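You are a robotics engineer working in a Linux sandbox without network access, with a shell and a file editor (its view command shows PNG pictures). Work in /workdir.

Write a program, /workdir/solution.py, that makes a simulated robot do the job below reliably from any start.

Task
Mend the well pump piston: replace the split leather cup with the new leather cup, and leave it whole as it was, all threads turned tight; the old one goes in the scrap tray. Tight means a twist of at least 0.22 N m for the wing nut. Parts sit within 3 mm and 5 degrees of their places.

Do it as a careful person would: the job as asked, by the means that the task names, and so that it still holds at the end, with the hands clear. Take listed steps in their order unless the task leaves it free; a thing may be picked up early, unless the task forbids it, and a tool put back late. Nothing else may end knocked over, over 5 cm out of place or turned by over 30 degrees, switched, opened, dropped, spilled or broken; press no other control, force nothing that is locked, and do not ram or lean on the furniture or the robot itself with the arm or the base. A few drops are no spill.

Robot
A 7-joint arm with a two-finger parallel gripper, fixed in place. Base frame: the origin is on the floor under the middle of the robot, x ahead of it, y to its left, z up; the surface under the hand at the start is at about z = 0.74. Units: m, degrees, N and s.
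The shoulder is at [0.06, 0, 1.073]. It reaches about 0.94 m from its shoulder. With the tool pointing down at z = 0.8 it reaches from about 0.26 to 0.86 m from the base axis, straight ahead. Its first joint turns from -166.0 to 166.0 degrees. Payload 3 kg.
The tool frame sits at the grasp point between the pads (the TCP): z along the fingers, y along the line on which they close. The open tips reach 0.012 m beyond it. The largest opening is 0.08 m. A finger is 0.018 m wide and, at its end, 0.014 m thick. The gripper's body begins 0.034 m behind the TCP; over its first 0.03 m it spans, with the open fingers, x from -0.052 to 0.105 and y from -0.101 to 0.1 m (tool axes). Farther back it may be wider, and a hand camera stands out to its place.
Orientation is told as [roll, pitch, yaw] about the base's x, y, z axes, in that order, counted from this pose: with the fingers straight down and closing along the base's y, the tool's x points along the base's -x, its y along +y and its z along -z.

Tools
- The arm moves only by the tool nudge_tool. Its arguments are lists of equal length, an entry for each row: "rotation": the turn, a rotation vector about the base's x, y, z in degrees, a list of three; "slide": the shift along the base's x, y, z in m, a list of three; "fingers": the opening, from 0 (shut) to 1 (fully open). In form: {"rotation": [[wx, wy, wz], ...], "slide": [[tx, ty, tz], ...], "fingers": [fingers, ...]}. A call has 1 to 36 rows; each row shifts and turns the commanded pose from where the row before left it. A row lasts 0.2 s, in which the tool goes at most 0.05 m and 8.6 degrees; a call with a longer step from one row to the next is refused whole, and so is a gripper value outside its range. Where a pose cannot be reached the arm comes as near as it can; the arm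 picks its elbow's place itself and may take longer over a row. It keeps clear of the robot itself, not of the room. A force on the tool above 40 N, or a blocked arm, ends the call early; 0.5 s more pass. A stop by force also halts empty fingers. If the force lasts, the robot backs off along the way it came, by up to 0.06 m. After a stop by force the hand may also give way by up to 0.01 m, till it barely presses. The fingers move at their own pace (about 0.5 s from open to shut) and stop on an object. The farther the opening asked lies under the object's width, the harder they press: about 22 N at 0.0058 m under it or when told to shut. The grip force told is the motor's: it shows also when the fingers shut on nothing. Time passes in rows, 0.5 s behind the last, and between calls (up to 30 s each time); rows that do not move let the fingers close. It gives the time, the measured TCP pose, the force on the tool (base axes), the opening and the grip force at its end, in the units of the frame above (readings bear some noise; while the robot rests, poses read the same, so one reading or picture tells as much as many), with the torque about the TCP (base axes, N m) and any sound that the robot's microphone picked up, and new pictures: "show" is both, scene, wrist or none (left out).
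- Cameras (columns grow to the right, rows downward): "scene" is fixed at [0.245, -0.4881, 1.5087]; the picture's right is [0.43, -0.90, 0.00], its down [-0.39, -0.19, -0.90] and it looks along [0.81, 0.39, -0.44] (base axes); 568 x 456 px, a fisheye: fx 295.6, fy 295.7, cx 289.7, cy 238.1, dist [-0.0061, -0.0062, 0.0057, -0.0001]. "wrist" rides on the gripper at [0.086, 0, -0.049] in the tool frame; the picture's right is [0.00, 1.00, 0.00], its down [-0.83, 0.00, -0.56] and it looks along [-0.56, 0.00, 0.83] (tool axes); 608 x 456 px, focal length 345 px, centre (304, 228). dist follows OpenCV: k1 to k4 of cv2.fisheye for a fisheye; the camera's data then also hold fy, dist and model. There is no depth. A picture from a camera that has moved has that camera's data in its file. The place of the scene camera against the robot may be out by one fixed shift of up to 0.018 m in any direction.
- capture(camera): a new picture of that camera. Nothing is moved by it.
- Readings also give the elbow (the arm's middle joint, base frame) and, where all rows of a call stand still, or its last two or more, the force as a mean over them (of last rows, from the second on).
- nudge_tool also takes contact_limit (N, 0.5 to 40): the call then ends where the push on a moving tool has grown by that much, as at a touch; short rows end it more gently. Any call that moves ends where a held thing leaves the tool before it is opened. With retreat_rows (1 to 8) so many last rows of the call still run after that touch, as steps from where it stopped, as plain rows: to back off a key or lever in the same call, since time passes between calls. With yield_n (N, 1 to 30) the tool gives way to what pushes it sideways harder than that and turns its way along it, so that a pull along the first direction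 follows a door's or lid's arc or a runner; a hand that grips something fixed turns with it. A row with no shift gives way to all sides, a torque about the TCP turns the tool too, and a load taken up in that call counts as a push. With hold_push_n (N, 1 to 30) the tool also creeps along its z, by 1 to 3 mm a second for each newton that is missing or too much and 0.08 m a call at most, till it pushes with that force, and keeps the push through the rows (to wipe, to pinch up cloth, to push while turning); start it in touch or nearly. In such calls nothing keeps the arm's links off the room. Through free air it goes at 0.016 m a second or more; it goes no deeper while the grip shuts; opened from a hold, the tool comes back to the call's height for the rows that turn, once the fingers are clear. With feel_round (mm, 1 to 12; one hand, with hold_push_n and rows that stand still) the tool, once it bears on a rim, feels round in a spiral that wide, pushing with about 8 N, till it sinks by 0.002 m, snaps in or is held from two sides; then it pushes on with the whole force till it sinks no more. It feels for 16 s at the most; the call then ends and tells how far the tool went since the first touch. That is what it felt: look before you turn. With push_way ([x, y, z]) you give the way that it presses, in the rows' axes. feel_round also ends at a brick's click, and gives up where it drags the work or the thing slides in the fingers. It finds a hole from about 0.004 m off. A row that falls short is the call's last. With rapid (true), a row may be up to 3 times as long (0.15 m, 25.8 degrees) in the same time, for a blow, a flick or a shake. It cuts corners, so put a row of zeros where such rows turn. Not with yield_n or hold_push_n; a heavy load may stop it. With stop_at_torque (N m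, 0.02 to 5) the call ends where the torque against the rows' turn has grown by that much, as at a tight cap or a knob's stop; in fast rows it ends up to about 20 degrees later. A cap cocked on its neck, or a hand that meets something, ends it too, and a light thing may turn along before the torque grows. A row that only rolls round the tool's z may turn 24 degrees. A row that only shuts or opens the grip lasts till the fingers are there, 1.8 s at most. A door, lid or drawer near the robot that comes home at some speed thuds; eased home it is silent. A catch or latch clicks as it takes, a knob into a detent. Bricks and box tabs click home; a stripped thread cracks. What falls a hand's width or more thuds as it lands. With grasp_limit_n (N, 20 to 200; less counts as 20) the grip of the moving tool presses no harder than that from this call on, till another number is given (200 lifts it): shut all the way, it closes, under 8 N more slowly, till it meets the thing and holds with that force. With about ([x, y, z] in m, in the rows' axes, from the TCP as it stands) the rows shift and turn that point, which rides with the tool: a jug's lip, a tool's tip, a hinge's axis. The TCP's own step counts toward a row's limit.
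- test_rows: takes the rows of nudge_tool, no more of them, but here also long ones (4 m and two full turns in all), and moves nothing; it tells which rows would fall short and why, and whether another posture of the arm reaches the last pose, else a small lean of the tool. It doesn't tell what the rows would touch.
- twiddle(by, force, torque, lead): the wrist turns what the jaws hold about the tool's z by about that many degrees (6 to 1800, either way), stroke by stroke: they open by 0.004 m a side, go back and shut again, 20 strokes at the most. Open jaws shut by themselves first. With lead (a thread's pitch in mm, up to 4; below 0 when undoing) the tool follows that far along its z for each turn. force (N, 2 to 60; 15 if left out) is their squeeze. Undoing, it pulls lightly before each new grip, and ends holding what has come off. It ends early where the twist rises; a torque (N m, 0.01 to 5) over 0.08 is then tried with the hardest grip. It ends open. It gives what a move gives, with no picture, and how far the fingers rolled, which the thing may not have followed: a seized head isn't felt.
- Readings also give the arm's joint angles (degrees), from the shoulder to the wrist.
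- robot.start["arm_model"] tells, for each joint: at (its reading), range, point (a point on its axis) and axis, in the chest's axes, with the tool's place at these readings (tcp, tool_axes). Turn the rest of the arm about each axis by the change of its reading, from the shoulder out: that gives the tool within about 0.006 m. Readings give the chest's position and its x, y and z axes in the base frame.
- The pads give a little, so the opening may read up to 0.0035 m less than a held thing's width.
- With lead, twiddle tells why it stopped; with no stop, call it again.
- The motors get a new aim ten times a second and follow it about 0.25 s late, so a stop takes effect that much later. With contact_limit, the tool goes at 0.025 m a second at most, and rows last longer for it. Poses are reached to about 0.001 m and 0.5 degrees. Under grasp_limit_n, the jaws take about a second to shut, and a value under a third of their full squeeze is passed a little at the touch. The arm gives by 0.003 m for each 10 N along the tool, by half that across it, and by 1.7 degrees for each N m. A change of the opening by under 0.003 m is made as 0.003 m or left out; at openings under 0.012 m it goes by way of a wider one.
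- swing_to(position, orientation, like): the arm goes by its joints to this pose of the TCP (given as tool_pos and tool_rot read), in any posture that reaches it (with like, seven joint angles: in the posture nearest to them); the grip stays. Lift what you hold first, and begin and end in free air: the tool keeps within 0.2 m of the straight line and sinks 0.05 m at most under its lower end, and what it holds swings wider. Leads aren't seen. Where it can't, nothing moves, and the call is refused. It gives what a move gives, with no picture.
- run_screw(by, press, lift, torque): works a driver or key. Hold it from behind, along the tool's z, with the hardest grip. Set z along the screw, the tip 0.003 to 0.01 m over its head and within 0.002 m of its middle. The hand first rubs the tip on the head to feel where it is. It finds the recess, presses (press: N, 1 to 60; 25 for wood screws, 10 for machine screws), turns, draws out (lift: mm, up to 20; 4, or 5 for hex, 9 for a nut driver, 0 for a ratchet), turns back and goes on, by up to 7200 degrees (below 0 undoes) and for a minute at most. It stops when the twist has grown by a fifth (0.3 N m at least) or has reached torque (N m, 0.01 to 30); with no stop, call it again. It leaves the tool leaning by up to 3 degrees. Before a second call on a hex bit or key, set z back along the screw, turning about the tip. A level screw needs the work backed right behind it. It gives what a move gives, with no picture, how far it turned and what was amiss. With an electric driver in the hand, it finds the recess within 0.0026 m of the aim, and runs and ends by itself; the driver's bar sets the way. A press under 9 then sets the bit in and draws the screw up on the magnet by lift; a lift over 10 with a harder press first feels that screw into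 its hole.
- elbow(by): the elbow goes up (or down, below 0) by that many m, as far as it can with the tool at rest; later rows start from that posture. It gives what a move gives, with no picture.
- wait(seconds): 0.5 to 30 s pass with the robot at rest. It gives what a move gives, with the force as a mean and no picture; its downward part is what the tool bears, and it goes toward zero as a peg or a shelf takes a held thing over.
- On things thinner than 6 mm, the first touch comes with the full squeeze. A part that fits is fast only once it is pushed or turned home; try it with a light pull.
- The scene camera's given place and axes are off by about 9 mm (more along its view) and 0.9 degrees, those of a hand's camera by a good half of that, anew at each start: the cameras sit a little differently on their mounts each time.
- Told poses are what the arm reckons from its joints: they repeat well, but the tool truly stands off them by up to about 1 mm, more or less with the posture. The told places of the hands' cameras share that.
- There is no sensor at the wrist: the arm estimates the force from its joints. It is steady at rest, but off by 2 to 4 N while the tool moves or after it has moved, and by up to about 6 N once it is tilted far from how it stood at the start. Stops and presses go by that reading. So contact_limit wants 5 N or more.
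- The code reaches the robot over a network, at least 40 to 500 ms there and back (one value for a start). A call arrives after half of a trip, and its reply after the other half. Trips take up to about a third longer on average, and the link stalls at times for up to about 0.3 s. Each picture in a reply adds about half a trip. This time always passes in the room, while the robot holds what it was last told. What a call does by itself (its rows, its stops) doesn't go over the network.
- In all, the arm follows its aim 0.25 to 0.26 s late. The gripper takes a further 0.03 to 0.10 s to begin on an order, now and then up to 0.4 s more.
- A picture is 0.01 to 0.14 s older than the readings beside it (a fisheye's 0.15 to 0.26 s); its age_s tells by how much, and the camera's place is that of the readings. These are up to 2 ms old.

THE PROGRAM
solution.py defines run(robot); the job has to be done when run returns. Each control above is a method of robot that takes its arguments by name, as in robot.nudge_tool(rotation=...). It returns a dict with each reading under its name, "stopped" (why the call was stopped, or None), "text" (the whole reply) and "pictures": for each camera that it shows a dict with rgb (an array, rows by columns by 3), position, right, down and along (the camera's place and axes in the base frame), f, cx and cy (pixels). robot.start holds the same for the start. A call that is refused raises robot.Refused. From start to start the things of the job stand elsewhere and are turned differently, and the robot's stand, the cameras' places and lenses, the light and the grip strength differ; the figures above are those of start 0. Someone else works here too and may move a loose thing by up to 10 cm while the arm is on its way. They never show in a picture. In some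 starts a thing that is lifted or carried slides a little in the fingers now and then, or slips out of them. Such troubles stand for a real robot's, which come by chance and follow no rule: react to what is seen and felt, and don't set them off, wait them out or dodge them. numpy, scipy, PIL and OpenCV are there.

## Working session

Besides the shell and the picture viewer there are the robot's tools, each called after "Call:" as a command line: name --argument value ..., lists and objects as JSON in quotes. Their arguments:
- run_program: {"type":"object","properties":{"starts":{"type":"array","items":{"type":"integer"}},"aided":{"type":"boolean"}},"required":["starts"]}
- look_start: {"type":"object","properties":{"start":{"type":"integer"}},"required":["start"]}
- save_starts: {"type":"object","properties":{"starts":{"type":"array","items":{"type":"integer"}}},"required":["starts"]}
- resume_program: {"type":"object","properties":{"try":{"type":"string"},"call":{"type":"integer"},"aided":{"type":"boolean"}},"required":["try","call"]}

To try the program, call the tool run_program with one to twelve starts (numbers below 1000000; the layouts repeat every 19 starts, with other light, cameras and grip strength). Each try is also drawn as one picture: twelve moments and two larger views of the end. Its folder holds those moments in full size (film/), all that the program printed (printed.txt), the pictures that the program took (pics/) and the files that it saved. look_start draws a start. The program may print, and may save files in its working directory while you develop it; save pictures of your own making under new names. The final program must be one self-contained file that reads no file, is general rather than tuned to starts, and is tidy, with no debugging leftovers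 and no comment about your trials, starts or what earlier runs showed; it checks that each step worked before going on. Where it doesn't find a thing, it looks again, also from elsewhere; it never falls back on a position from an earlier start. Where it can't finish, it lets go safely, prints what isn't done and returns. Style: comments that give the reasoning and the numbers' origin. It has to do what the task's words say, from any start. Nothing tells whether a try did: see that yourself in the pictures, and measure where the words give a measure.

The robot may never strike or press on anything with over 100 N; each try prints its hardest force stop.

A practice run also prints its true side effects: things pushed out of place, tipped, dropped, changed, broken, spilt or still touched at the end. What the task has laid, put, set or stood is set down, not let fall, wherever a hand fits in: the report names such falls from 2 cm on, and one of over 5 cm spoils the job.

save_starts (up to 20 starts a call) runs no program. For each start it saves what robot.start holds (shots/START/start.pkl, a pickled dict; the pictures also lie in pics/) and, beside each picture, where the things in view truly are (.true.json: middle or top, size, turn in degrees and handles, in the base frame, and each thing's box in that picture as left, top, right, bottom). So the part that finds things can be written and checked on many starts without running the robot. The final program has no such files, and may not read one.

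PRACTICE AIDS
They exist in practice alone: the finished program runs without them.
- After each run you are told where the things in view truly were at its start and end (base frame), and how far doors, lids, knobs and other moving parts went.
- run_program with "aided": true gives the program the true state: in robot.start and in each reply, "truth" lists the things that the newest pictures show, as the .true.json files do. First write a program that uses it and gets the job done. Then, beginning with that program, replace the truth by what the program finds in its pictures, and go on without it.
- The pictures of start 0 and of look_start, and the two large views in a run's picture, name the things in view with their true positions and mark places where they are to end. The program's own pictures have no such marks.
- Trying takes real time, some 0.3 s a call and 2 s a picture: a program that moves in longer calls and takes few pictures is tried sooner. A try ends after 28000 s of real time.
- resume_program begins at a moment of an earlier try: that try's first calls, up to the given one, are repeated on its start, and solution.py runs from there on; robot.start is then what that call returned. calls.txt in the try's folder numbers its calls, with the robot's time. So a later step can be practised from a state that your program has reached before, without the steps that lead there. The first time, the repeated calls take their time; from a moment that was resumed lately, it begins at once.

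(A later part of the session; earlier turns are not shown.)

```bash
cd /workdir; sed -n 421,700p src/e_job.py
```

```text
        self.hold(part, foot)

    def pick_fallen(self, part):
        """Grip a fallen part so that leaning the hand the other way rights it as far as can be.
        One that is upside down takes two such goes."""
        shape, out = part.shape, azimuth(part.foot)
        solid, axis = shape.solid.reshape(-1, 3) @ part.axes.T, part.axes[:, 2]
        belt, options = shape.belt * axis, []
        for yaw in YAW_MIN + (azimuth(axis) - out - YAW_MIN) % 15 + np.arange(0, YAW_MAX - YAW_MIN, 15):
            across = heading(out + yaw + 90)
            pads = part.foot + belt + across * ((solid @ across).max() + (solid @ across).min() - 2 * belt @ across) / 2
            askew = abs(part.axes[:, 1 if part is self.nut and abs(axis[2]) > 0.9 else 2] @ across)
            for pitch in range(PITCH_MIN, PITCH_MAX + 1, 5):
                held = axis @ attitude(out + yaw, pitch)
                tilt = np.arccos(np.clip(attitude(0, righting(held))[2] @ held, -1, 1))
                options.append((2 * tilt + 3 * askew + abs(pitch - 15) / 300 + abs(yaw - LEAN_YAW) / 1000,
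                                self.low_pose(pads, out + yaw, pitch, 0.01)))
        self.arm.opening = 2 * shape.radius + 0.014
        pose = self.choose(options, self.body())
        if pose is None:
            raise GiveUp(f"the hand cannot get at the fallen {part.name}")
        self.trace("pick fallen", part, pose[1] - azimuth(axis), pose[2])
        part.state = "lost"  # should the grip fail
        self.go(pose[0] + 0.07 * UP, *pose[1:])
        self.grip_at(pose, 0.012, 2 * shape.radius + 0.004)
        self.hold(part, part.foot)

    # ---- putting

    def held_pitch(self):
        return righting(self.held_axes[:, 2])

    def check_hold(self):
        """Look whether the part has slid in the fingers, and note where it sits now. A firm
        hold measures the same within 0.3 mm."""
        view, rings, rot = self.view(), self.held.shape.rings, self.arm.rot
        foot, axis = self.arm.pos + rot @ self.held_foot, rot @ self.held_axes[:, 2]
        seen, _, share = fit_part(view, rings, foot, axis, view.across(foot))
        self.trace("hold", self.held, share, self.held_share, (seen - foot) @ rot * 1000)
        if share > 0.35:
            self.held_foot = (seen - self.arm.pos) @ rot
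        return np.linalg.norm(seen - foot) < 0.0006 and share > 0.75 * self.held_share

    def let_go(self, state):
        part, self.held = self.held, None
        part.state, part.foot = state, self.on_table(self.arm.pos + self.arm.rot @ self.held_foot)
        part.yaw = azimuth(self.arm.rot @ self.held_axes[:, 0])
        self.arm.fingers(self.arm.gap + 0.011)

    def free_places(self):
        """Places to park a part, the best first: roomy, near the piston and easy to reach."""
        bench = self.bench
        taken = ~bench.free | (self.relief() > 0)
        if self.tray:
            taken |= bench.box(*self.tray, TRAY_SIZE + 0.06)
        if self.new.state == "table":
            taken |= apart(bench.points, self.new.foot) < 0.06
        room = cv2.distanceTransform((~taken).astype(np.uint8), cv2.DIST_L2, 5)[::8, ::8] * bench.CELL
        points = bench.points[::8, ::8]
        away, off_reach = apart(points, self.piston), np.abs(apart(points, 0) - 0.6)
        # From 0.17 off the piston, and with 0.09 of room, the hand fits every way round.
        lack = np.maximum([0.17 - away, 0.09 - room, off_reach - 0.15], 0).sum(0)
        cost = np.abs(away - 0.2) + np.maximum(0.13 - room, 0) + 6 * lack
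        return points[room > 0.045][np.argsort(cost[room > 0.045])]

    def park(self, part):
        """Set the held part down on free table, as upright as the hand can turn it."""
        pitch = self.held_pitch()
        up = attitude(0, pitch)[2]
        depth, spare = (self.held_points() @ up).min(), (hand_points(self.arm.gap) @ up).min() - 0.0015
        height = self.held_foot @ up - min(depth, spare)  # of its foot, when it or the hand is down
        for place in self.free_places()[:60:3]:
            pose = self.choose([(abs(yaw - LEAN_YAW) / 400,
                                 self.pose_with(place + height * UP, azimuth(place) + yaw, pitch))
                                for yaw in range(80, 161, 20)], self.body())
            if pose:
                break
        else:
            raise GiveUp("there is no room on the table")
        self.go(pose[0] + 0.02 * UP, *pose[1:])
        self.arm.touch(pose[0][2] - self.arm.pos[2] - np.clip(spare - depth, 0, 0.006))
        self.trace("parked", part, self.held_height() - height, height, pitch)
        if self.held_height() > height + 0.012:
            self.bench.free &= apart(self.bench.points, place) > 0.03
            raise Retry("something is in the way on the table")
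        self.let_go("table" if self.held_axes[:, 2] @ up > 0.99 else "lost")
        self.arm.rise(0.05)

    def scrap(self, part):
        """Set the part down in the tray. The hand is righted a little to clear the tray's rim,
        so the part touches with one side first and tips flat when let go."""
        for near, height in ([(self.tray[0], 0.2)] * 2 if self.tray else []) + [
                (self.piston + 0.25 * heading(azimuth(self.piston) + way), 0.36) for way in (-90, -150, 150, 90)]:
            if self.note_tray(self.look_at(near, height)) and height < 0.3:
                break
        middle, out = self.tray[0], azimuth(self.tray[0])
        options = []
        for tip in (0, 10, 20, 30):
            foot = middle + (TRAY_FLOOR + part.shape.radius * np.sin(np.radians(tip))) * UP
            options += [(abs(yaw - LEAN_YAW) / 400 + tip / 50, self.pose_with(foot, out + yaw, self.held_pitch() - tip))
                        for yaw in range(YAW_MIN, YAW_MAX + 1, 10)]
        pose = self.choose(options, hand_points(part.shape.width + 0.01))
        if pose is None:
            raise GiveUp("the hand cannot get into the tray")
        self.trace("tray", part, middle, pose[1] - out, pose[2])
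        self.go(pose[0] + 0.03 * UP, *pose[1:])
        if self.arm.touch(-0.034) and self.arm.pos[2] > pose[0][2] + 0.01:
            raise Retry("it did not come to rest in the tray")
        self.let_go("tray")
        view = self.look_at(middle, 0.2)
        self.note_tray(view)
        inside = self.bench.points[self.bench.box(*self.tray, TRAY_SIZE - 0.01)] + 0.015 * UP
        self.trace("in tray", part, view.has("dark", inside).mean())
        if view.has("dark", inside).mean() < 0.1:  # the cup covers a fifth of the tray
            part.state = "lost"
            raise Retry("it is not in the tray")

    def fit(self, part):
        """Bring the part over the rod and lower it into its place."""
        yaw, pitch = self.rod_yaw(part), self.held_pitch()
        # Taken from a tight place, it may be held awry or have been leaning on something.
        cramped = self.bench.grown(self.relief(), part.shape.radius)[self.bench.cells(part.foot)] > 0
        if cramped or abs(pitch - part.shape.pitch) > 7 or self.arm.gap < part.shape.width - 0.005:
            raise Retry("it has to be brought out first")
        self.go(*self.pose_with(self.piston + (ROD_TOP + 0.015) * UP, yaw, pitch), picture=True)
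        # Other parts find their way onto the rod even when askew; the nut would cross its thread.
        if not self.check_hold() and part is self.nut:
            raise Retry("it slid in the fingers")
        self.arm.settle(*self.pose_with(self.piston + (ROD_TOP + 0.006) * UP, yaw, pitch))
        if part is self.nut:
            self.start_thread()
            self.tighten()
        else:
            self.slide_down(part)
            if not self.on_rod(part):
                part.state = "lost"
                raise Retry("it is not in its place")

    def slide_down(self, part):
        """Lower the held part to its seat and let go. If it bears on the rod's end, feel for the bore."""
        for _ in range(3):
            self.arm.touch(part.seat - self.held_height() - 0.006)
            self.trace("down", part, self.held_height() - part.seat)
            if self.held_height() < part.seat + 0.012:  # a part that has slid sits lower in the fingers
                self.let_go("rod")
                return
            self.arm.send([], rest=2, hold_push_n=8, feel_round=4, push_way=[0, 0, -1])
        raise Retry("it does not go down the rod")

    # ---- the wing nut
    # It is gripped by its hub with the wings across the fingers and turned half a turn at a time.
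    # When the hub slips under load, the wings come to bear on the fingers and carry the twist.

    def measure_nut(self):
        """Note the nut's height on the rod and the direction of its wings. Returns whether it is there."""
        view, nut = self.view(), self.nut
        feet = [self.piston + (nut.seat + h) * UP for h in np.arange(-0.001, 0.015, 0.001)]
        foot = max(feet, key=lambda foot: best_match(view, NUT.rings, foot, 0.0008)[0])
        foot, _, share = fit_part(view, NUT.rings, foot, UP, [UP, self.arm.rot[:, 1]])
        if share > 0.35:
            nut.foot, nut.yaw = self.piston + (foot[2] - self.piston[2]) * UP, wing_yaw(view, foot)
        self.trace("nut", nut, share, foot[2] - self.piston[2], (nut.yaw - self.arm.pose[1] + 90) % 180 - 90)
        return share > 0.35

    def nut_gap(self):
        """How far the nut still is from its seat."""
        return self.nut.foot[2] - self.piston[2] - self.nut.seat

    def grip_nut(self, lowest_yaw):
        """Swing the open hand to where it lies across the wings, from this yaw on, and shut it."""
        def swing(lift, picture):
            yaw = out + lowest_yaw + (self.nut.yaw - out - lowest_yaw) % 180
            pose = self.pose_for(self.nut.foot + (NUT.grip + lift) * UP, yaw, 0)
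            n = int(abs(yaw - self.arm.pose[1]) / 7.5) + 2
            self.arm.follow(list(zip(np.linspace(self.arm.pos, pose[0], n), np.linspace(self.arm.pose[1], yaw, n),
                                     [0] * n))[1:], rest=2, picture=picture)
            return pose

        out = azimuth(self.piston)
        self.arm.fingers(OPEN)
        swing(NUT_LOOK, True)
        if not self.measure_nut():
            raise Dropped("it is not on the rod")
        self.arm.settle(*swing(0, False))
        if not self.arm.grip(NUT.width, NUT.width):
            self.arm.fingers(OPEN)
            raise Retry("the fingers missed its hub")

    def stroke(self, to_yaw, per_row, **options):
        """Turn the gripped nut until the hand has this yaw. Returns False if the twist stopped it."""
        before = self.arm.pose[1]
        done = self.arm.screw(azimuth(self.piston) + to_yaw - before, per_row, **options)
        self.nut.yaw += self.arm.pose[1] - before
        self.nut.foot = self.nut.foot + (self.arm.pose[1] - before) / 360 * THREAD * UP
        return done

    def nut_is_free(self):
        """Pull lightly: a nut on the thread holds the hand back."""
        before = self.arm.pos[2]
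        self.arm.touch(0.005)
        return self.arm.pos[2] > before + 0.003

    def unscrew(self):
        nut, out = self.nut, azimuth(self.piston)
        self.arm.opening = OPEN
        pos, yaw, _ = self.pose_for(nut.foot + NUT.grip * UP, out + YAW_MIN + (nut.yaw - out - YAW_MIN) % 180, 0)
        self.go(pos + 0.03 * UP, yaw, 0)
        self.lower_hand(pos, yaw, 0)
        for _ in range(20):  # the thread above the nut is six turns long
            self.grip_nut(YAW_MIN)
            self.stroke(135, 10, stop_at_torque=3)
            self.hold(nut, nut.foot)
            if self.nut_is_free():
                return
            self.held, nut.state = None, "rod"
        raise GiveUp("the wing nut does not come off")

    def start_thread(self):
        """Turn the nut on the rod's end under a light push until it holds against a pull."""
        self.arm.touch(-0.013)
        self.trace("nut down", self.nut, self.held_height() - ROD_TOP)
        self.nut.foot = self.piston + self.held_height() * UP
        self.nut.yaw = azimuth(self.arm.rot @ self.held_axes[:, 0])
        self.stroke(YAW_MIN, 8, hold_push_n=6, stop_at_torque=0.8)
        self.trace("nut turned", self.nut, self.held_height() - ROD_TOP)
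        if self.nut_is_free():
            raise Retry("the thread did not catch")
        self.held, self.nut.state = None, "rod"

    def tighten(self):
        """Run the nut down and twist it to about three times the 0.22 N m asked, because the
        torque reading errs by 0.1 to 0.2 N m."""
        stalls = 0
        for _ in range(24):
            self.grip_nut(YAW_MAX - 180)
            idle = self.arm.twist
            if self.stroke(-45, 5 if self.nut_gap() < THREAD else 10, stop_at_torque=0.55):
                continue
            if self.nut_gap() > 0.0015:  # not home yet, so do not force it
                stalls += 1
                if stalls == 3:
                    self.arm.fingers(OPEN)
                    raise Retry("it jams before it is home")
                continue
            # A stop lets the twist go. Build it up again in small steps, reading it at rest.
            while self.arm.twist - idle < 0.75 and self.arm.pose[1] - azimuth(self.piston) > YAW_MIN + 3:
                self.stroke(self.arm.pose[1] - azimuth(self.piston) - 3, 3)
                self.trace("inc", self.nut, self.arm.twist - idle)
            held = self.arm.twist
            self.arm.fingers(OPEN)
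            twist = held - self.arm.twist
            self.arm.rise(NUT_LOOK, picture=True)
            self.trace("twist", self.nut, twist, held)
            if twist > 0.5 and self.measure_nut() and self.nut_gap() < 0.0015:
                return
        raise GiveUp("the wing nut does not get tight")

    def trace(self, *a):
        pass


def run(robot):
    job = Job(robot)
    try:
        job.do()
        print("Done: the new cup is in, the wing nut is tight and the split cup is in the tray.")
    except (GiveUp, Retry, robot.Refused) as why:
        print(f"Not finished: {why}. Still to do:", ", ".join(f"{verb} {part.name}" for part, _, verb in job.steps))
    job.leave()
```

```bash
cd /workdir; cat src/b_vision.py
```

```text
# ---------------------------------------------------------------------------------- pictures

class View:
    """A wrist picture with the camera's place and the pixels sorted by colour."""

    def __init__(self, reply, mount):
        pic = reply["pictures"]["wrist"]
        rgb = np.asarray(pic["rgb"], np.float32)
        self.f, self.c = pic["f"], np.array([pic["cx"], pic["cy"]])
        # The camera's place is reckoned from the tool's, so that both share the same errors.
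        (self.tool_pos, self.tool_rot), self.gap = tool_frame(reply), reply["finger_gap"]
        self.told_pos = self.tool_pos + self.tool_rot @ CAMERA
        self.told_rot = Rotation.from_matrix(np.array([pic["right"], pic["down"], pic["along"]]).T).as_matrix()
        self.remount(mount)
        self.channels = cv2.split(cv2.GaussianBlur(rgb, (0, 0), 0.7))
        # Colour ratios are counted from the table's, the bluest thing in sight. That removes
        # the camera's cast. White then has warmth 0.6, leather 1.3 and brass 1.6.
        r, g, b = cv2.split(np.log(cv2.GaussianBlur(rgb, (0, 0), 1.0) + 6))
        warmth, tint = r - b, g - (r + b) / 2
        blue = warmth < np.percentile(warmth, 5) + 0.15
        warmth, tint, light = (c - np.median(c[blue]) for c in (warmth, tint, g))
        self.yellow = warmth / 2 + tint
        self.masks = {
            "table": (warmth < 0.28) & (np.abs(tint) < 0.08),
            "green": (warmth < 0.8) & (tint > 0.1) & (light < 0),
            "red": (warmth > 0.8) & (tint < -0.19),
            "warm": (warmth > 0.95) & (tint > -0.14),
            "grey": (warmth > 0.15) & (warmth < 0.9) & (np.abs(tint) < 0.1),
            "dark": (warmth > 0.4) & (np.abs(tint) < 0.14) & (light < -0.2),
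            "white": (np.abs(warmth - 0.62) < 0.25) & (np.abs(tint) < 0.07) & (light > 0),
        }

    def remount(self, mount):
        """Correct the told camera by a shift and a turn in its own axes."""
        self.pos = self.told_pos + self.told_rot @ mount[:3]
        self.rot = self.told_rot @ spin(mount[3:6])

    def project(self, points):
        q = (points - self.pos) @ self.rot
        return self.c + self.f * q[..., :2] / np.maximum(q[..., 2:], 1e-3)

    def shows(self, points):
        return (np.abs(self.project(points) - self.c) < self.c - 4).all(-1)

    def across(self, point):
        """Two unit vectors square to the line of sight to a point: the ways in which it is seen to move."""
        return circle((point - self.pos) / np.linalg.norm(point - self.pos), 4)[:2]

    def on_plane(self, pixels, point, normal=UP):
        rays = np.concatenate([(pixels - self.c) / self.f, np.ones(pixels.shape[:-1] + (1,))], -1) @ self.rot.T
        return self.pos + rays * ((point - self.pos) @ normal / (rays @ normal))[..., None]

    def sample(self, image, points):
        pixels = self.project(points).astype(np.float32).reshape(len(points), -1, 2)
        values = cv2.remap(image, pixels, None, cv2.INTER_LINEAR, borderMode=cv2.BORDER_REPLICATE)
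        return values.reshape(points.shape[:-1])

    def has(self, colour, points):
        """Whether each point is in the picture and looks that colour."""
        return (self.sample(self.masks[colour].astype(np.float32), points) > 0.5) & self.shows(points)

    def cover(self, pieces):
        """The pixels that convex pieces, given by their corners, take up."""
        mask = np.zeros(self.yellow.shape, np.uint8)
        for corners in np.rint(8 * self.project(np.asarray(pieces))).astype(np.int32):
            cv2.fillConvexPoly(mask, cv2.convexHull(corners), 1, shift=3)
        return mask > 0

    def fingers(self):
        corners = [[(x, s * (self.gap / 2 + y), z) for x in (-0.015, 0.015)
                    for y, z in ((-0.006, 0.018), (0.022, 0.018), (-0.006, -0.03), (0.036, -0.03))] for s in (-1, 1)]
        return self.cover(self.tool_pos + np.array(corners) @ self.tool_rot.T)

    def card(self):
        """The leaflet's pixels: large white patches, with the drawings filled in."""
        white = (self.masks["white"] & ~self.fingers()).astype(np.uint8)
        card = np.zeros_like(white)
        for outline in self.blobs(cv2.morphologyEx(white, cv2.MORPH_CLOSE, np.ones((5, 5), np.uint8)), 2500):
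            cv2.fillPoly(card, [cv2.convexHull(outline)], 1)
        return card > 0

    def evidence(self, colour, known):
        """How much each pixel speaks for a part of that colour. The pieces of known things and
        the fingers count for nothing, and table for little against it, since metal mirrors it."""
        known = cv2.dilate(self.cover(known).astype(np.uint8), np.ones((9, 9), np.uint8)) > 0
        return np.where(known | self.fingers(), 0, np.where(self.masks[colour], 1, -0.25 * self.masks["table"]))

    def blobs(self, mask, least):
        """Outlines of the mask's patches of at least so many pixels, specks and threads removed."""
        mask = cv2.morphologyEx(mask.astype(np.uint8), cv2.MORPH_OPEN, np.ones((3, 3), np.uint8))
        outlines, _ = cv2.findContours(mask, cv2.RETR_EXTERNAL, cv2.CHAIN_APPROX_NONE)
        return [o[:, 0] for o in outlines if cv2.contourArea(o) >= least]

    def table_share(self, outline):
        """How much of the band around an outline is table."""
        inside = cv2.fillPoly(np.zeros(self.yellow.shape, np.uint8), [cv2.convexHull(outline)], 1)
        return band_mean(self.masks["table"], inside > 0)


def band_mean(image, inside):
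    """The mean of a picture from 4 to 12 pixels outside a patch."""
    away = cv2.distanceTransform((~inside).astype(np.uint8), cv2.DIST_L2, 3)
    band = (away > 4) & (away < 12)
    return image[band].mean() if band.any() else 0.0


def ring_scores(view, rings, foot, half):
    """For each place near foot: how well an upright part's rings lie on edges (1 at best)."""
    step = max(0.0004, np.linalg.norm(view.pos - foot - rings[0][0] * UP) / view.f)
    pad = int(0.031 / step) + 1
    x, y, _ = grid(np.zeros(3), pad * step, step).transpose(2, 0, 1)
    r = np.hypot(x, y) + 1e-9
    places = grid(foot, half + pad * step, step)
    total = 0
    for height, radius, sign, channel in rings:
        points = places + height * UP
        level = cv2.GaussianBlur(view.sample(view.channels[channel], points), (0, 0), 0.7)
        gy, gx = np.gradient(np.log(level + 10))
        # Only an edge's direction counts, so light and contrast do not matter; 0.03 mutes grain.
        weight = view.shows(points) / (np.hypot(gx, gy) + 0.03)
        band = np.exp(-0.5 * ((r - radius) / (0.7 * step)) ** 2)
        band *= -sign / band.sum()
        total = total + cv2.filter2D(gx * weight, -1, band * x / r) + cv2.filter2D(gy * weight, -1, band * y / r)
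    return places[pad:-pad, pad:-pad], total[pad:-pad, pad:-pad] / len(rings)


def best_match(view, rings, foot, half):
    places, scores = ring_scores(view, rings, foot, half)
    return scores.max(), places.reshape(-1, 3)[scores.argmax()]


def ring_edges(view, ring, foot, axis, reach):
    """The pixels of the sharpest edge within reach of a ring, on each of 72 spokes."""
    centre, radius = foot + ring.height * axis, ring.radius
    spokes, t = circle(axis, 72), np.linspace(-reach, reach, 25)
    points = centre + spokes[:, None] * (radius + t)[:, None]
    pixels_per_step = np.linalg.norm(view.project(points[:, -1]) - view.project(points[:, 0]), axis=1) / 24
    level = cv2.GaussianBlur(view.sample(view.channels[ring.channel], points), (7, 1), 1.2)
    slope = -ring.sign * np.gradient(level, axis=1) / pixels_per_step[:, None]
    i, k = np.arange(72), slope[:, 1:-1].argmax(1) + 1
    before, peak, after = slope[i, k - 1], slope[i, k], slope[i, k + 1]
    good = (peak >= np.maximum(before, after)) & (peak > 0.025 * (level[i, k] + 20)) & view.shows(points[:, 12])
    at = t[k] + (t[1] - t[0]) * (after - before) / np.maximum(4 * peak - 2 * before - 2 * after, 1e-6)
    return view.project(centre + spokes * (radius + at)[:, None])[good]


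def ring_misfit(view, pixels, centre, axis, radius):
    """Distances in pixels from edge pixels to a circle's picture."""
    spokes = view.on_plane(pixels, centre, axis) - centre
    nearest = centre + spokes * (radius / np.linalg.norm(spokes, axis=1))[:, None]
    on_circle = view.project(nearest)
    along, off = view.project(nearest + 0.01 * np.cross(axis, spokes)) - on_circle, pixels - on_circle
    return (off[:, 0] * along[:, 1] - off[:, 1] * along[:, 0]) / np.linalg.norm(along, axis=1)


def robust_fit(misfit, guess):
    """Least squares in which edges more than about half a pixel off count for little."""
    return least_squares(misfit, guess, x_scale=0.001, loss="cauchy", f_scale=0.5).x


def fit_part(view, rings, foot, axis, shifts, hinges=()):
    """Refine a part's pose, free to move along shifts and to tip about hinges.

    Returns its foot, its axis and the share of its visible rings that lies on edges."""
    shifts, hinges = np.reshape(shifts, (-1, 3)), np.reshape(hinges, (-1, 3))
    pivot, n = foot + rings[0][0] * axis, len(shifts)

    def pose(x):
        tipped = spin(x[n:] @ hinges / 0.02) @ axis  # scaled like a shift 2 cm from the pivot
        return pivot + x[:n] @ shifts - rings[0][0] * tipped, tipped

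    def misfit(x):
        p, a = pose(x)
        return np.concatenate([ring_misfit(view, e, p + h * a, a, r) for e, (h, r, *_) in zip(edges, rings)]
                              + [x / 0.005])

    x = np.zeros(n + len(hinges))
    for reach in (0.0015, 0.0008):
        p, a = pose(x)
        edges = [ring_edges(view, ring, p, a, reach) for ring in rings]
        x = robust_fit(misfit, x)
    p, a = pose(x)
    visible = sum(view.shows(p + h * a + r * circle(a, 72)).sum() for h, r, *_ in rings)
    return p, a, (np.abs(misfit(x)[:-len(x)]) < 0.8).sum() / max(visible, 36)


def calibrate(views, guess):
    """Fit the camera's mount and the piston's foot to views of the piston from all sides.

    Returns both and the median misfit in pixels."""
    def matches(depth):
        for view in views:
            view.remount(np.array([0, 0, depth, 0, 0, 0]))
        return [best_match(view, PISTON_RINGS, guess, 0.03) for view in views]

    # The mount errs most along the view, which changes the rings' size: try that first.
    depth = max(np.arange(-0.028, 0.03, 0.004), key=lambda d: sum(score for score, _ in matches(d)))
    feet = [foot for _, foot in matches(depth)]
    # Unknown: mount (6), foot (3), and a little play in each ring's height and radius.
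    n = len(PISTON_RINGS)
    prior = np.r_[np.zeros(6), guess, np.zeros(2 * n)]
    spread = np.r_[[0.01] * 3, [0.02] * 3, 1, 1, 0.01, [0.0002] * 2 * n]

    def misfit(x):
        parts = []
        for view, seen in zip(views, edges):
            view.remount(x)
            parts += [ring_misfit(view, e, x[6:9] + (h + dh) * UP, UP, r + dr)
                      for e, (h, r, *_), dh, dr in zip(seen, PISTON_RINGS, x[9:9 + n], x[9 + n:])]
        return np.concatenate(parts + [(x - prior) / spread])

    x = prior.copy()
    x[2] = depth
    for reach in (0.0015, 0.001, 0.0008):
        edges = [[ring_edges(view, ring, foot, UP, reach) for ring in PISTON_RINGS]
                 for view, foot in zip(views, feet)]
        x = robust_fit(misfit, least_squares(misfit, x, x_scale=0.001).x)
        error = np.median(np.abs(misfit(x)))
        feet = [x[6:9]] * len(views)
    return x[:6], x[6:9], error


def fit_fallen(views, evidences, shape, near):
    """Match the outline of a part that lies any way up near a point of the table.

    Returns how much more of its colour shows inside the outline than around it, its foot and its axes."""
    def place(x):  # shift and lift in mm, angles in steps of 5 degrees
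        axes = lying(*5 * x[3:])
        solid = shape.solid @ axes.T
        foot = near + np.r_[x[:2] / 1000 - solid.mean((0, 1))[:2], min(abs(x[2]), 20) / 1000 - solid[..., 2].min()]
        return foot + solid, foot, axes

    def misfit(x):
        solid = place(x)[0]  # it may lie on the stand, but the table is likelier
        return (abs(x[2]) / 100 - 1) * sum(evidence[view.cover(solid)].sum() for view, evidence in zip(views, evidences))

    def refine(x, step):
        return minimize(misfit, x, method="Nelder-Mead",
                        options=dict(initial_simplex=x + np.vstack([np.zeros(6), step * np.eye(6)]), maxfev=200)).x

    starts = [min((np.array([0, 0, 0, yaw, tilt, 0]) / 5 for yaw in range(0, 360, 20)), key=misfit)
              for tilt in range(0, 181, 30)]
    fits = [refine(x, 3) for x in starts]
    fits += [refine(np.r_[x[:2], 0, x[3] + 36, 36 - x[4], -x[5]], 2) for x in fits]  # end for end it looks much the same
    solid, foot, axes = place(refine(min(fits, key=misfit), 1))
    covers = [view.cover(solid) for view in views]
    contrast = [(evidence[cover] > 0).sum() / max(cover.sum(), 1) - 2 * band_mean(evidence > 0, cover)
                for evidence, cover in zip(evidences, covers)]
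    return np.mean(contrast), foot, axes


def wing_yaw(view, foot):
    """The direction of the nut's wings: where points inside them look most like brass."""
    yaws = np.arange(180)
    out = heading(0) * np.cos(np.radians(yaws))[:, None] + heading(90) * np.sin(np.radians(yaws))[:, None]
    points = np.stack([foot + side * r * out + h * UP for side in (-1, 1)
                       for r, h in ((0.016, 0.015), (0.019, 0.019), (0.022, 0.021), (0.024, 0.02))], 1)
    shown = view.shows(points)
    brass = (np.clip(view.sample(view.yellow, points) - 0.5, 0, 0.5) * shown).sum(1) / np.maximum(shown.sum(1), 1)
    brass = np.maximum(brass - (0.75 * brass.max() + 0.25 * np.median(brass)), 0)
    return np.degrees(np.angle(brass @ np.exp(2j * np.radians(yaws)))) / 2


def find_stands(view):
    """Where the stand may be: green patches on the table (those on the leaflet lie in white)."""
    shares = [(view.table_share(o), o) for o in view.blobs(view.masks["green"], 60)]
    return [view.on_plane(o.mean(0), TABLE * UP)
            for share, o in sorted(shares, key=lambda s: -s[0] * len(s[1])) if share > 0.4]


def match_piston(view):
    """The best sighting of the upper cup's rim, as (score, the piston's foot). The rim's size in
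    the picture depends on the camera's unknown error along its view, so several are tried."""
    height = PISTON_RINGS[0].height
    middle = view.on_plane(view.c, (TABLE + height) * UP) - height * UP
    sightings = []
    for depth in np.arange(-0.024, 0.025, 0.008):
        view.remount(np.array([0, 0, depth, 0, 0, 0]))
        sightings.append(best_match(view, PISTON_RINGS[:2], middle, 0.2))
    return max(sightings, key=lambda s: s[0])


def find_tray(view, table):
    """The red tray as (misfit of its size, middle, yaw of its long side), or None."""
    found = []
    for outline in view.blobs(view.masks["red"], 600):
        corners = view.on_plane(outline.astype(float), (table + 0.7 * TRAY_HEIGHT) * UP)
        middle, size, yaw = cv2.minAreaRect(corners[:, :2].astype(np.float32))
        misfit = np.abs(np.sort(size)[::-1] - TRAY_SIZE).max()
        if misfit < 0.015 and view.table_share(outline) > 0.25:
            found.append((misfit, np.array([*middle, table]), yaw + 90 * (size[1] > size[0])))
    return min(found, key=lambda f: f[0], default=None)
```

```bash
cd /workdir; cat src/c_arm.py src/d_bench.py src/z_dev.py src/x_inj.py build.sh dev.py t4.py t8.py ed.py
```

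```text
# --------------------------------------------------------------------------------------- arm

def hand_points(gap):
    """Points on the hand in the tool frame, with the fingers that far apart."""
    boxes = [((-0.022, 0.022), (-0.102, 0.102), (-0.055, -0.034), 0.007),  # palm
             ((-0.032, 0.032), (-0.102, 0.102), (-0.1, -0.055), 0.012),
             ((-0.052, -0.028), (-0.018, 0.018), (-0.082, -0.04), 0.006),  # box on its back
             ((0.07, 0.108), (-0.018, 0.018), (-0.085, -0.042), 0.008),    # camera
             ((0.03, 0.07), (-0.01, 0.01), (-0.09, -0.07), 0.01)]          # its stalk
    wrist = [0.05 * circle(UP, 24) + z * UP for z in np.arange(-0.26, -0.09, 0.016)]
    for s in (-1, 1):
        boxes += [((-0.009, 0.009), (s * gap / 2, s * (gap / 2 + 0.015)), (-0.008, 0.012), 0.005),
                  ((-0.011, 0.011), (s * gap / 2, s * (gap / 2 + 0.026)), (-0.034, -0.008), 0.006)]
    return np.vstack(wrist + [np.stack(np.meshgrid(*[np.linspace(a, b, int(abs(b - a) / step) + 2) for a, b in spans]),
                                       -1).reshape(-1, 3) for *spans, step in boxes])


class Arm:
    """Turns poses, given as (position, yaw, pitch), into rows."""

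    def __init__(self, robot):
        self.robot, self.reply = robot, robot.start
        self.opening = OPEN
        self.width = None  # of the held part

    @property
    def pos(self):
        return tool_frame(self.reply)[0]

    @property
    def rot(self):
        return tool_frame(self.reply)[1]

    @property
    def pose(self):
        """The measured pose. The last joint tells on which turn the yaw is."""
        y, z = self.rot[:, 1], self.rot[:, 2]
        about = azimuth(self.pos) - self.reply["joint angles"][6]
        yaw = about + (azimuth(y) - 90 - about + 180) % 360 - 180
        return self.pos, yaw, np.degrees(np.arctan2(-z @ heading(yaw), -z[2]))

    @property
    def gap(self):
        return self.reply["finger_gap"]

    @property
    def twist(self):
        """Torque on the tool about the vertical; above 0 when tightening."""
        return self.reply["moment"][2]

    def rows(self, steps):
        return dict(slide=[[float(v) for v in s] for s, _ in steps],
                    rotation=[[float(v) for v in w] for _, w in steps],
                    fingers=[float(self.opening / OPEN)] * len(steps))

    def send(self, steps, rest=1, picture=False, **options):
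        """Run (slide, turn) steps and then some still rows. Returns False if they were cut short."""
        steps = list(steps) + [(np.zeros(3), np.zeros(3))] * rest
        for i in range(0, len(steps), 36):
            show = "wrist" if picture and i + 36 >= len(steps) else "none"
            self.reply = self.robot.nudge_tool(**self.rows(steps[i:i + 36]), show=show, **options)
            if self.width and self.gap < 0.6 * self.width:
                raise Dropped("it slipped out of the fingers")
            if self.reply["stopped"]:
                return False
        return True

    def steps(self, poses):
        """The steps from the measured pose through these poses."""
        places = [self.pos] + [p for p, _, _ in poses]
        turns = [self.rot] + [attitude(yaw, pitch) for _, yaw, pitch in poses]
        return [(q - p, Rotation.from_matrix(b @ a.T).as_rotvec(degrees=True))
                for p, q, a, b in zip(places, places[1:], turns, turns[1:])]

    def follow(self, poses, **options):
        rows = []
        for slide, turn in self.steps(poses):
            n = int(max(np.linalg.norm(slide) / 0.03, np.linalg.norm(turn) / 8)) + 1
            rows += [(slide / n, turn / n)] * n
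        return self.send(rows, **options)

    def reaches(self, poses):
        poses = poses[::-1][::len(poses) // 36 + 1][::-1]
        return "every row is in reach" in self.robot.test_rows(**self.rows(self.steps(poses)))["text"]

    def settle(self, pos, yaw, pitch):
        """Take out what the joints' friction leaves of a move."""
        for _ in range(4):
            slide, turn = self.steps([(pos, yaw, pitch)])[0]
            if np.linalg.norm(slide) < 0.0005 and np.linalg.norm(turn) < 0.5:
                return
            self.follow([(pos, yaw, pitch)])

    def rise(self, by, **options):
        n = int(abs(by) / 0.02) + 1
        return self.send([(by / n * UP, np.zeros(3))] * n, **options)

    def touch(self, by, force=7):
        """Go up or down slowly. Returns whether something stopped the hand. The force
        reading errs by up to 4 N, hence 7 N."""
        n = min(int(abs(by) / 0.003) + 1, 35)
        return not self.send([(by / n * UP, np.zeros(3))] * n, contact_limit=force)

    def screw(self, degrees, per_row, **options):
        """Turn about the vertical and follow the right-hand thread."""
        n = max(1, int(np.ceil(abs(degrees) / per_row)))
        return self.send([(degrees / 360 * THREAD / n * UP, degrees / n * UP)] * n, rest=0, **options)

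    def fingers(self, opening, picture=False):
        self.opening, self.width = min(opening, OPEN), None
        self.send([], rest=4, picture=picture)

    def grip(self, least, most, picture=False):
        """Shut with full force. Returns whether something of a width between these is held."""
        self.fingers(0.0, picture)
        if least - 0.002 < self.gap < most + 0.002:
            self.width = self.gap
        return self.width is not None


# ------------------------------------------------------------------------------------- bench

class Bench:
    """A map of the table around the piston: where it is free, and how high things stand."""
    CELL, HALF = 0.0025, 0.6

    def __init__(self, piston, views):
        self.piston = piston
        self.points = grid(piston, self.HALF, self.CELL)
        self.free = np.zeros(self.points.shape[:2], bool)
        card, green = np.zeros_like(self.free), 0
        for view in views:
            steep = apart(self.points, view.pos) < 1.4 * (view.pos[2] - piston[2])
            self.free |= view.has("table", self.points) & steep
            card |= view.has("card", self.points) & steep
            green = green + view.has("green", self.points + 0.008 * UP)
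        self.fixed = np.zeros(self.free.shape, np.float32)
        self.add_leaflet(card & ~self.free)
        self.add_stand(green)

    def cells(self, points):
        ij = np.rint((points - self.points[0, 0])[..., 1::-1] / self.CELL).astype(int)
        return tuple(np.moveaxis(np.clip(ij, 0, len(self.free) - 1), -1, 0))

    def box(self, middle, yaw, size):
        d = self.points - middle
        return (np.abs(d @ heading(yaw)) < size[0] / 2) & (np.abs(d @ heading(yaw + 90)) < size[1] / 2)

    def add_leaflet(self, card):
        """The leaflet is a tent of card, 0.27 high, whose face rises by 2.7 in 1 from its foot."""
        card = cv2.morphologyEx(card.astype(np.uint8), cv2.MORPH_OPEN, np.ones((9, 9), np.uint8)) > 0
        card &= (apart(self.points, 0) > 0.4) & (apart(self.points, self.piston) > 0.06)
        self.leaflet = card
        if card.any():
            d = self.points[card] - self.piston
            nearest = d[apart(d, 0) < apart(d, 0).min() + 0.03].mean(0)
            behind = d @ nearest / np.linalg.norm(nearest)
            self.fixed[card] = np.clip(3 * (behind - behind.min()) + 0.01, 0, 0.27)

    def add_stand(self, green):
        """Plate with bolts, clamp block, and the piston's cage with the seat on top."""
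        yaw = max(range(0, 180, 2), key=lambda a: green[self.box(self.piston, a, (0.119, 0.056))].mean())
        self.raise_to(self.fixed, self.box(self.piston, yaw, (0.119, 0.056)), 0.008)
        self.raise_to(self.fixed, self.box(self.piston, yaw, (0.104, 0.02)), 0.015)
        self.raise_to(self.fixed, self.box(self.piston, yaw, (0.056, 0.042)), 0.033)
        self.raise_to(self.fixed, apart(self.points, self.piston) < 0.024, 0.071)
        self.raise_to(self.fixed, apart(self.points, self.piston) < 0.007, ROD_TOP)

    @staticmethod
    def raise_to(relief, where, height):
        relief[where] = np.maximum(relief[where], height)

    def relief(self, tray, posts):
        """Heights over the table, with the tray's walls and with (middle, radius, height) posts."""
        relief = self.fixed.copy()
        if tray:
            self.raise_to(relief, self.box(*tray, TRAY_SIZE) & ~self.box(*tray, TRAY_SIZE - 0.008), TRAY_HEIGHT)
        for middle, radius, height in posts:
            self.raise_to(relief, apart(self.points, middle) < radius, height)
        return relief

    def grown(self, relief, margin):
        n = 2 * int(round(margin / self.CELL)) + 1
        return cv2.dilate(relief, cv2.getStructuringElement(cv2.MORPH_ELLIPSE, (n, n)))

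    def shortfall(self, relief, points):
        """How much higher the points must be to pass over whatever stands on the table."""
        heights = relief[self.cells(points)]
        return np.max((self.piston[2] + heights - points[:, 2])[heights > 0], initial=-1.0)




# ---- development wrapper
import pickle as _pk
_N={'wing nut':'wing nut','follower':'piston follower','upper cup':'leather cup','new cup':'leather cup','spacer':'brass spacer','split cup':'split leather cup'}
def _fmt(x):
    if isinstance(x,np.ndarray): return str(np.round(x,4 if np.abs(x).max()<1 and np.abs(x).max()>0.4 else 1).tolist())
    if isinstance(x,(float,np.floating)): return '%.4g'%round(float(x),4)
    return str(x)
_log=open('log.txt','w'); _calls=[0]
def _trace(self,tag,part,*a):
    t=''
    c=[x for x in self.arm.reply.get('truth') or [] if x['name']==_N[part.name]]
    if c:
        x=min(c,key=lambda x:np.linalg.norm(np.array(x['centre'])-self.arm.pos)); t=' TRUE %s tilt %s yaw %s'%(x['centre'],x.get('tilt'),x.get('yaw'))
    print('c%d t%.0f'%(_calls[0],self.arm.reply['clock']),tag,part.name,*map(_fmt,a),t,file=_log,flush=True)
Job.trace=_trace
_run=run; _print=print
def print(*a,**k):
    _print(*a,**k)
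    if 'file' not in k: _print('c%d >>'%_calls[0],*a,file=_log,flush=True)
class _R:
    def __init__(s,r): s.r=r; s.start=r.start; s.Refused=r.Refused
    def test_rows(s,**k): _calls[0]+=1; return s.r.test_rows(**k)
    def nudge_tool(s,**k):
        _calls[0]+=1; k=_inject(k); o=s.r.nudge_tool(**k)
        if o['stopped'] and not any(x in k for x in ('contact_limit','stop_at_torque')) or (o['stopped'] and 'left' in str(o['stopped'])): _print('c%d STOP'%_calls[0],str(o['stopped'])[:150],o['tool_pos'],file=_log,flush=True)
        if o.get('pictures'): _pk.dump({q:w for q,w in o.items() if q!='pictures'},open('r%03d.pkl'%_calls[0],'wb'))
        j=_job[0] if _job else None
        if j and j.held and o.get('truth'):
            c=[x for x in o['truth'] if x['name']==_N[j.held.name]]; p=np.array(o['tool_pos'])
            if c:
                x=min(c,key=lambda x:np.linalg.norm(np.array(x['centre'])-p)); R=attitude(o['tool_rot'][2],o['tool_rot'][1],o['tool_rot'][0])
                q=(np.array(x['centre'])-p)@R*1000; key=(j.held.name,id(j.held_foot))
                if _last.get('k')==key and (np.linalg.norm(q-_last['q'])>2.2 or abs(x['tilt']-_last['t'])>2): _print('c%d SLIDE'%_calls[0],j.held.name,(q-_last['q']).round(1),'tilt',_last['t'],'->',x['tilt'],'z %.3f'%p[2],'gap',o['finger_gap'],list(k)[3:],file=_log,flush=True)
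                _last.update(k=key,q=q,t=x['tilt'])
        return o
def _inject(k): return k
_job=[]; _last={}; _init=Job.__init__
def _init2(s,r): _init(s,r); _job.append(s)
Job.__init__=_init2
def run(robot):
    try: _run(_R(robot))
    finally: _pk.dump((_job[0].mount,_job[0].piston,0),open('cal.pkl','wb'))

_armed={}; _rng=[]
def _inject(k):
    j=_job[0]
    if not j.held or len(k['slide'])<8 or len(k)>4: return k
    if not _rng:
        _rng.append(np.random.default_rng(int(j.piston[0]*1e6)))
        for i in _rng[0].choice(10,3,replace=False): _armed[int(i)]=_rng[0].uniform(0.025,0.07)
    step=10-len(j.steps); P=j.arm.pos+np.cumsum(k['slide'],0); d=apart(P,j.piston)
    if step not in _armed or d.min()>0.03 or d.max()<0.08: return k
    want=_armed.pop(step); i=int(np.argmin(np.abs(d-want-(0.03 if step>4 else 0))))
    k=dict(k); n=min(i+3,len(d)); k['slide']=k['slide'][:n]+[[0,0,0]]*6; k['rotation']=k['rotation'][:n]+[[0,0,0]]*6
    k['fingers']=[0.0 if r<i or r>i+3 else (j.arm.gap+0.012)/0.08 for r in range(n+6)]
    _print('c%d INJECT'%_calls[0],j.held.name,'step',step,'d %.3f'%d[i],file=_log,flush=True)
    return k
#!/bin/bash
cd /workdir; cat src/a_head.py src/b_vision.py src/c_arm.py src/d_bench.py src/e_job.py > core.py
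if [ "$1" = final ]; then cp core.py solution.py; else cat core.py src/z_dev.py > solution.py; fi
python -c "import ast;ast.parse(open('/workdir/solution.py').read())"
import glob,json,pickle,cv2,sys,numpy as np
def calls(run): return sorted(int(f.split('/r')[-1][:-4]) for f in glob.glob(f'runs/{run}/r[0-9]*.pkl'))
def load(run,c):
    cs=calls(run); ps=sorted(glob.glob(f'runs/{run}/pics/*_wrist.png'),key=lambda f:int(f.split('/')[-1].split('_')[0]))
    ps=ps[len(ps)-len(cs):]
    c=max([x for x in cs if x<=c] or cs[:1])
    r=pickle.load(open(f'runs/{run}/r{c:03d}.pkl','rb')); f=ps[cs.index(c)]
    p=json.load(open(f[:-4]+'.json')); p['rgb']=cv2.imread(f)[...,::-1].copy(); r['pictures']={'wrist':p}; r['call']=c
    return r
def montage(ims,cols,out='a.png'):
    ims=list(ims)
    while len(ims)%cols: ims.append(ims[0]*0)
    cv2.imwrite(out,np.vstack([np.hstack(ims[i:i+cols]) for i in range(0,len(ims),cols)]))
if __name__=='__main__':
    cols,sc=int(sys.argv[1]),float(sys.argv[2]); ims=[]
    for a in sys.argv[3:]:
        run,cs=a.split(':')
        for c in cs.split(','):
            r=load(run,int(c)); im=cv2.resize(r['pictures']['wrist']['rgb'][...,::-1],None,fx=sc,fy=sc,interpolation=cv2.INTER_AREA if sc<1 else cv2.INTER_CUBIC)
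            cv2.putText(im,f"{run} c{r['call']}",(4,16),0,0.5,(0,255,255),1); ims.append(im)
    montage(ims,cols)
from dev import *; from core import *
import re,os
SH={'new cup':CUP,'upper cup':CUP,'spacer':SPACER,'follower':FOLLOWER,'wing nut':NUT}
def cal(run):
    f=f'runs/{run}/cal.pkl'
    if not os.path.exists(f):
        c0=int(re.search(r'c(\d+) t\d+ found new',open(f'runs/{run}/log.txt').read())[1])
        rs=[load(run,c) for c in calls(run) if c<=c0][-6:]
        T=np.array([x for x in rs[0]['truth'] if x['name']=='wing nut'][0]['centre']); T[2]=0.74
        pickle.dump(calibrate([View(r,np.zeros(6)) for r in rs],T),open(f,'wb'))
    return pickle.load(open(f,'rb'))
def tool(r): return np.array(r['tool_pos']),attitude(r['tool_rot'][2],r['tool_rot'][1],r['tool_rot'][0])
if __name__=='__main__':
  out={}
  for s in [0,1,2,3,4,7,8,9,10,13]:
    run=f'016_start{s}'; M,P,e=cal(run); g=None
    for l in open(f'runs/{run}/log.txt'):
        m=re.match(r'c(\d+) t\d+ (gripped|hold) (\D+) [\d.]+ (\[.*?\]) +TRUE (\[.*?\]) tilt (\d+)',l)
        if not m: continue
        r=load(run,int(m[1])); v=View(r,M); p,R=tool(r); sh=SH.get(m[3]); tr=(np.array(eval(m[5]))-p)@R
        if m[2]=='gripped':
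            foot=np.array(eval(m[4])); f,_,sr=fit_part(v,sh.rings,foot,UP,np.eye(3)); g=(m[3],(f-p)@R,UP@R,sr,tr,(f-foot)@R)
        elif g and g[0]==m[3]:
            f0=p+R@g[1]; ray=(f0+sh.rings[0].height*UP-v.pos); ray/=np.linalg.norm(ray); ac=np.cross(R[:,1],ray)
            f,_,sr=fit_part(v,sh.rings,f0,R@g[2],np.eye(3)); d=(f-f0)*1000
            out.setdefault(m[3].split()[-1],[]).append('%d: ray %.1f ac %.1f y %.1f sh %.2f>%.2f T%s t%s'%(s,d@ray,d@ac,d@R[:,1],g[3],sr,((tr-g[4])*1000).round().astype(int).tolist(),m[6])); g=None
  for k,v in out.items():
    print(k); print('\n'.join(' | '.join(v[i:i+2]) for i in range(0,len(v),2)))
from t4 import *
def mkjob(run):
    M,P,e=cal(run)
    c0=int(re.search(r'c(\d+) t\d+ found new',open(f'runs/{run}/log.txt').read())[1])
    rs=[load(run,c) for c in calls(run) if c<=c0]
    class R: start=rs[-1]
    j=Job(R); j.mount,j.piston=M,P; vs=[View(r,M) for r in rs]
    for v in vs: v.masks['card']=v.card()
    j.bench=Bench(P,vs)
    for v in vs: j.note_tray(v)
    return j
def mapim(j,marks=()):
    r=j.relief(); im=np.zeros(r.shape+(3,),np.uint8); im[j.bench.free]=(120,60,0); im[r>0]=np.clip(60+r[r>0]*1500,0,255)[:,None]
    for m in marks: cv2.circle(im,tuple(int(x) for x in j.bench.cells(np.array(m))[::-1]),10,(0,0,255),1)
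    return im[::-1]
if __name__=='__main__':
    j=mkjob('017_start10'); a=cv2.resize(mapim(j,[[0.578,0.321,0.74]]),(456,456))
    ims=[np.hstack([a,np.zeros((456,152,3),np.uint8)])]
    for run,c in (('017_start10',245),('017_start6',226),('017_start17',233)):
        r=load(run,c); v=View(r,cal(run)[0]); im=r['pictures']['wrist']['rgb'][...,::-1].copy()
        y=np.clip((v.yellow-0.5)*510,0,255).astype(np.uint8); im[:150,:200]=cv2.resize(y,(200,150))[...,None]; ims.append(im)
        T=np.array([x for x in r['truth'] if x['name']=='wing nut'][0]['centre']); T[2]=0.74; print(wing_yaw(v,T))
    montage(ims,2)
def sub(f,*pairs):
    s=open('/workdir/src/'+f).read()
    for a,b in zip(pairs[::2],pairs[1::2]):
        assert s.count(a)==1,(s.count(a),a)
        s=s.replace(a,b)
    open('/workdir/src/'+f,'w').write(s)
def between(f,start,end,new):
    s=open('/workdir/src/'+f).read(); assert s.count(start)==1,start
    i=s.index(start); j=s.index(end,i+1) if end else len(s)
    open('/workdir/src/'+f,'w').write(s[:i]+new+s[j:])
```

```bash
cd /workdir; ls runs | tail -8; cut -c1-170 runs/022_start33/log.txt | tail -50 | head -32; echo; cut -c1-170 runs/022_start31/log.txt | tail -50 | head -24
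```

```text
021_start32
021_start33
022_start30
022_start31
022_start32
022_start33
022_start34
022_start35
c323 >> fit the new cup: it is not where it was; trying again
c324 t757 on_rod new cup -0.0403  TRUE [0.712, 0.043, 0.749] tilt 0 yaw -130.0
c325 t760 found new cup 0.8222 [0.7116, 0.0429, 0.7408]  TRUE [0.712, 0.043, 0.749] tilt 0 yaw -130.0
c327 t766 spot new cup 0 None 150.1 -25 0.056  TRUE [0.712, 0.043, 0.749] tilt 0 yaw -130.0
c327 >> fit the new cup: it is not where it was; trying again
c328 t770 on_rod new cup -0.0407  TRUE [0.712, 0.043, 0.749] tilt 0 yaw -130.0
c329 t773 found new cup 0.8263 [0.7113, 0.0432, 0.7408]  TRUE [0.712, 0.043, 0.749] tilt 0 yaw -130.0
c331 t779 spot new cup 0 None 150.1 -25 0.056  TRUE [0.712, 0.043, 0.749] tilt 0 yaw -130.0
c331 >> fit the new cup: it is not where it was; trying again
c332 t784 on_rod new cup -0.0222  TRUE [0.712, 0.043, 0.749] tilt 0 yaw -130.0
c333 t786 found new cup 0.8238 [0.7114, 0.0431, 0.7408]  TRUE [0.712, 0.043, 0.749] tilt 0 yaw -130.0
c335 t792 spot new cup 0 None 150.1 -25 0.056  TRUE [0.712, 0.043, 0.749] tilt 0 yaw -130.0
c335 >> fit the new cup: it is not where it was; trying again
c336 t797 on_rod new cup -0.025  TRUE [0.712, 0.043, 0.749] tilt 0 yaw -130.0
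c337 t799 found new cup 0.8219 [0.7111, 0.0428, 0.7408]  TRUE [0.712, 0.043, 0.749] tilt 0 yaw -130.0
c339 t805 spot new cup 0 None 150.1 -25 0.056  TRUE [0.712, 0.043, 0.749] tilt 0 yaw -130.0
c339 >> fit the new cup: it is not where it was; trying again
c340 t810 on_rod new cup -0.0253  TRUE [0.712, 0.043, 0.749] tilt 0 yaw -130.0
c341 t812 found new cup 0.8126 [0.7116, 0.0431, 0.7408]  TRUE [0.712, 0.043, 0.749] tilt 0 yaw -130.0
c343 t818 spot new cup 0 None 150.1 -25 0.056  TRUE [0.712, 0.043, 0.749] tilt 0 yaw -130.0
c343 >> fit the new cup: it is not where it was; trying again
c344 t823 on_rod new cup -0.0289  TRUE [0.712, 0.043, 0.749] tilt 0 yaw -130.0
c345 t825 found new cup 0.818 [0.7114, 0.0425, 0.7408]  TRUE [0.712, 0.043, 0.749] tilt 0 yaw -130.0
c347 t831 spot new cup 0 None 150.1 -25 0.056  TRUE [0.712, 0.043, 0.749] tilt 0 yaw -130.0
c347 >> fit the new cup: it is not where it was; trying again
c348 t836 on_rod new cup -0.0273  TRUE [0.712, 0.043, 0.749] tilt 0 yaw -130.0
c349 t838 found new cup 0.8074 [0.7117, 0.0426, 0.7408]  TRUE [0.712, 0.043, 0.749] tilt 0 yaw -130.0
c351 t845 spot new cup 0 None 150.1 -25 0.056  TRUE [0.712, 0.043, 0.749] tilt 0 yaw -130.0
c351 >> fit the new cup: it is not where it was; trying again
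c352 t849 on_rod new cup -0.0287  TRUE [0.712, 0.043, 0.749] tilt 0 yaw -130.0
c353 t852 found new cup 0.8135 [0.7115, 0.0431, 0.7408]  TRUE [0.712, 0.043, 0.749] tilt 0 yaw -130.0
c355 t858 spot new cup 0 None 150.1 -25 0.056  TRUE [0.712, 0.043, 0.749] tilt 0 yaw -130.0

c102 >> take off the wing nut: it is not where it was; trying again
c103 t324 nut wing nut 0.2014 0.1426 12.02  TRUE [0.474, 0.378, 0.753] tilt 0 yaw -14.0
c104 t328 found wing nut 0.8815 [0.4736, 0.3782, 0.7397]  TRUE [0.474, 0.378, 0.753] tilt 0 yaw -14.0
c106 t338 spot wing nut 0 None -21.92 -25 0.0232  TRUE [0.474, 0.378, 0.753] tilt 0 yaw -14.0
c106 >> take off the wing nut: it is not where it was; trying again
c107 t346 nut wing nut 0.2361 0.1437 12.26  TRUE [0.474, 0.378, 0.753] tilt 0 yaw -14.0
c108 t349 found wing nut 0.8847 [0.4737, 0.3782, 0.7397]  TRUE [0.474, 0.378, 0.753] tilt 0 yaw -14.0
c110 t359 spot wing nut 0 None -21.72 -25 0.0232  TRUE [0.474, 0.378, 0.753] tilt 0 yaw -14.0
c110 >> take off the wing nut: it is not where it was; trying again
c111 t367 nut wing nut 0.25 0.1537 12.52  TRUE [0.474, 0.378, 0.753] tilt 0 yaw -14.0
c112 t370 found wing nut 0.8833 [0.474, 0.3784, 0.7397]  TRUE [0.474, 0.378, 0.753] tilt 0 yaw -14.0
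c114 t380 spot wing nut 0 None -21.8 -25 0.0232  TRUE [0.474, 0.378, 0.753] tilt 0 yaw -14.0
c114 >> take off the wing nut: it is not where it was; trying again
c115 t388 nut wing nut 0.2569 0.1412 12.25  TRUE [0.474, 0.378, 0.753] tilt 0 yaw -14.0
c116 t392 found wing nut 0.8742 [0.4732, 0.378, 0.7397]  TRUE [0.474, 0.378, 0.753] tilt 0 yaw -14.0
c118 t401 spot wing nut 0 None -21.88 -25 0.0232  TRUE [0.474, 0.378, 0.753] tilt 0 yaw -14.0
c118 >> take off the wing nut: it is not where it was; trying again
c119 t409 nut wing nut 0.2778 0.139 12.34  TRUE [0.474, 0.378, 0.753] tilt 0 yaw -14.0
c120 t413 found wing nut 0.8799 [0.4736, 0.3786, 0.7397]  TRUE [0.474, 0.378, 0.753] tilt 0 yaw -14.0
c122 t422 spot wing nut 0 None -21.6 -25 0.0232  TRUE [0.474, 0.378, 0.753] tilt 0 yaw -14.0
c122 >> take off the wing nut: it is not where it was; trying again
c123 t430 nut wing nut 0.2361 0.1441 12.64  TRUE [0.474, 0.378, 0.753] tilt 0 yaw -14.0
c124 t434 found wing nut 0.8712 [0.4741, 0.3779, 0.7397]  TRUE [0.474, 0.378, 0.753] tilt 0 yaw -14.0
c126 t444 spot wing nut 0 None -21.81 -25 0.0232  TRUE [0.474, 0.378, 0.753] tilt 0 yaw -14.0
```

```bash
cd /workdir; python dev.py 2 0.8 022_start33:325,327 022_start31:104,106
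```

```text
(no output)
```

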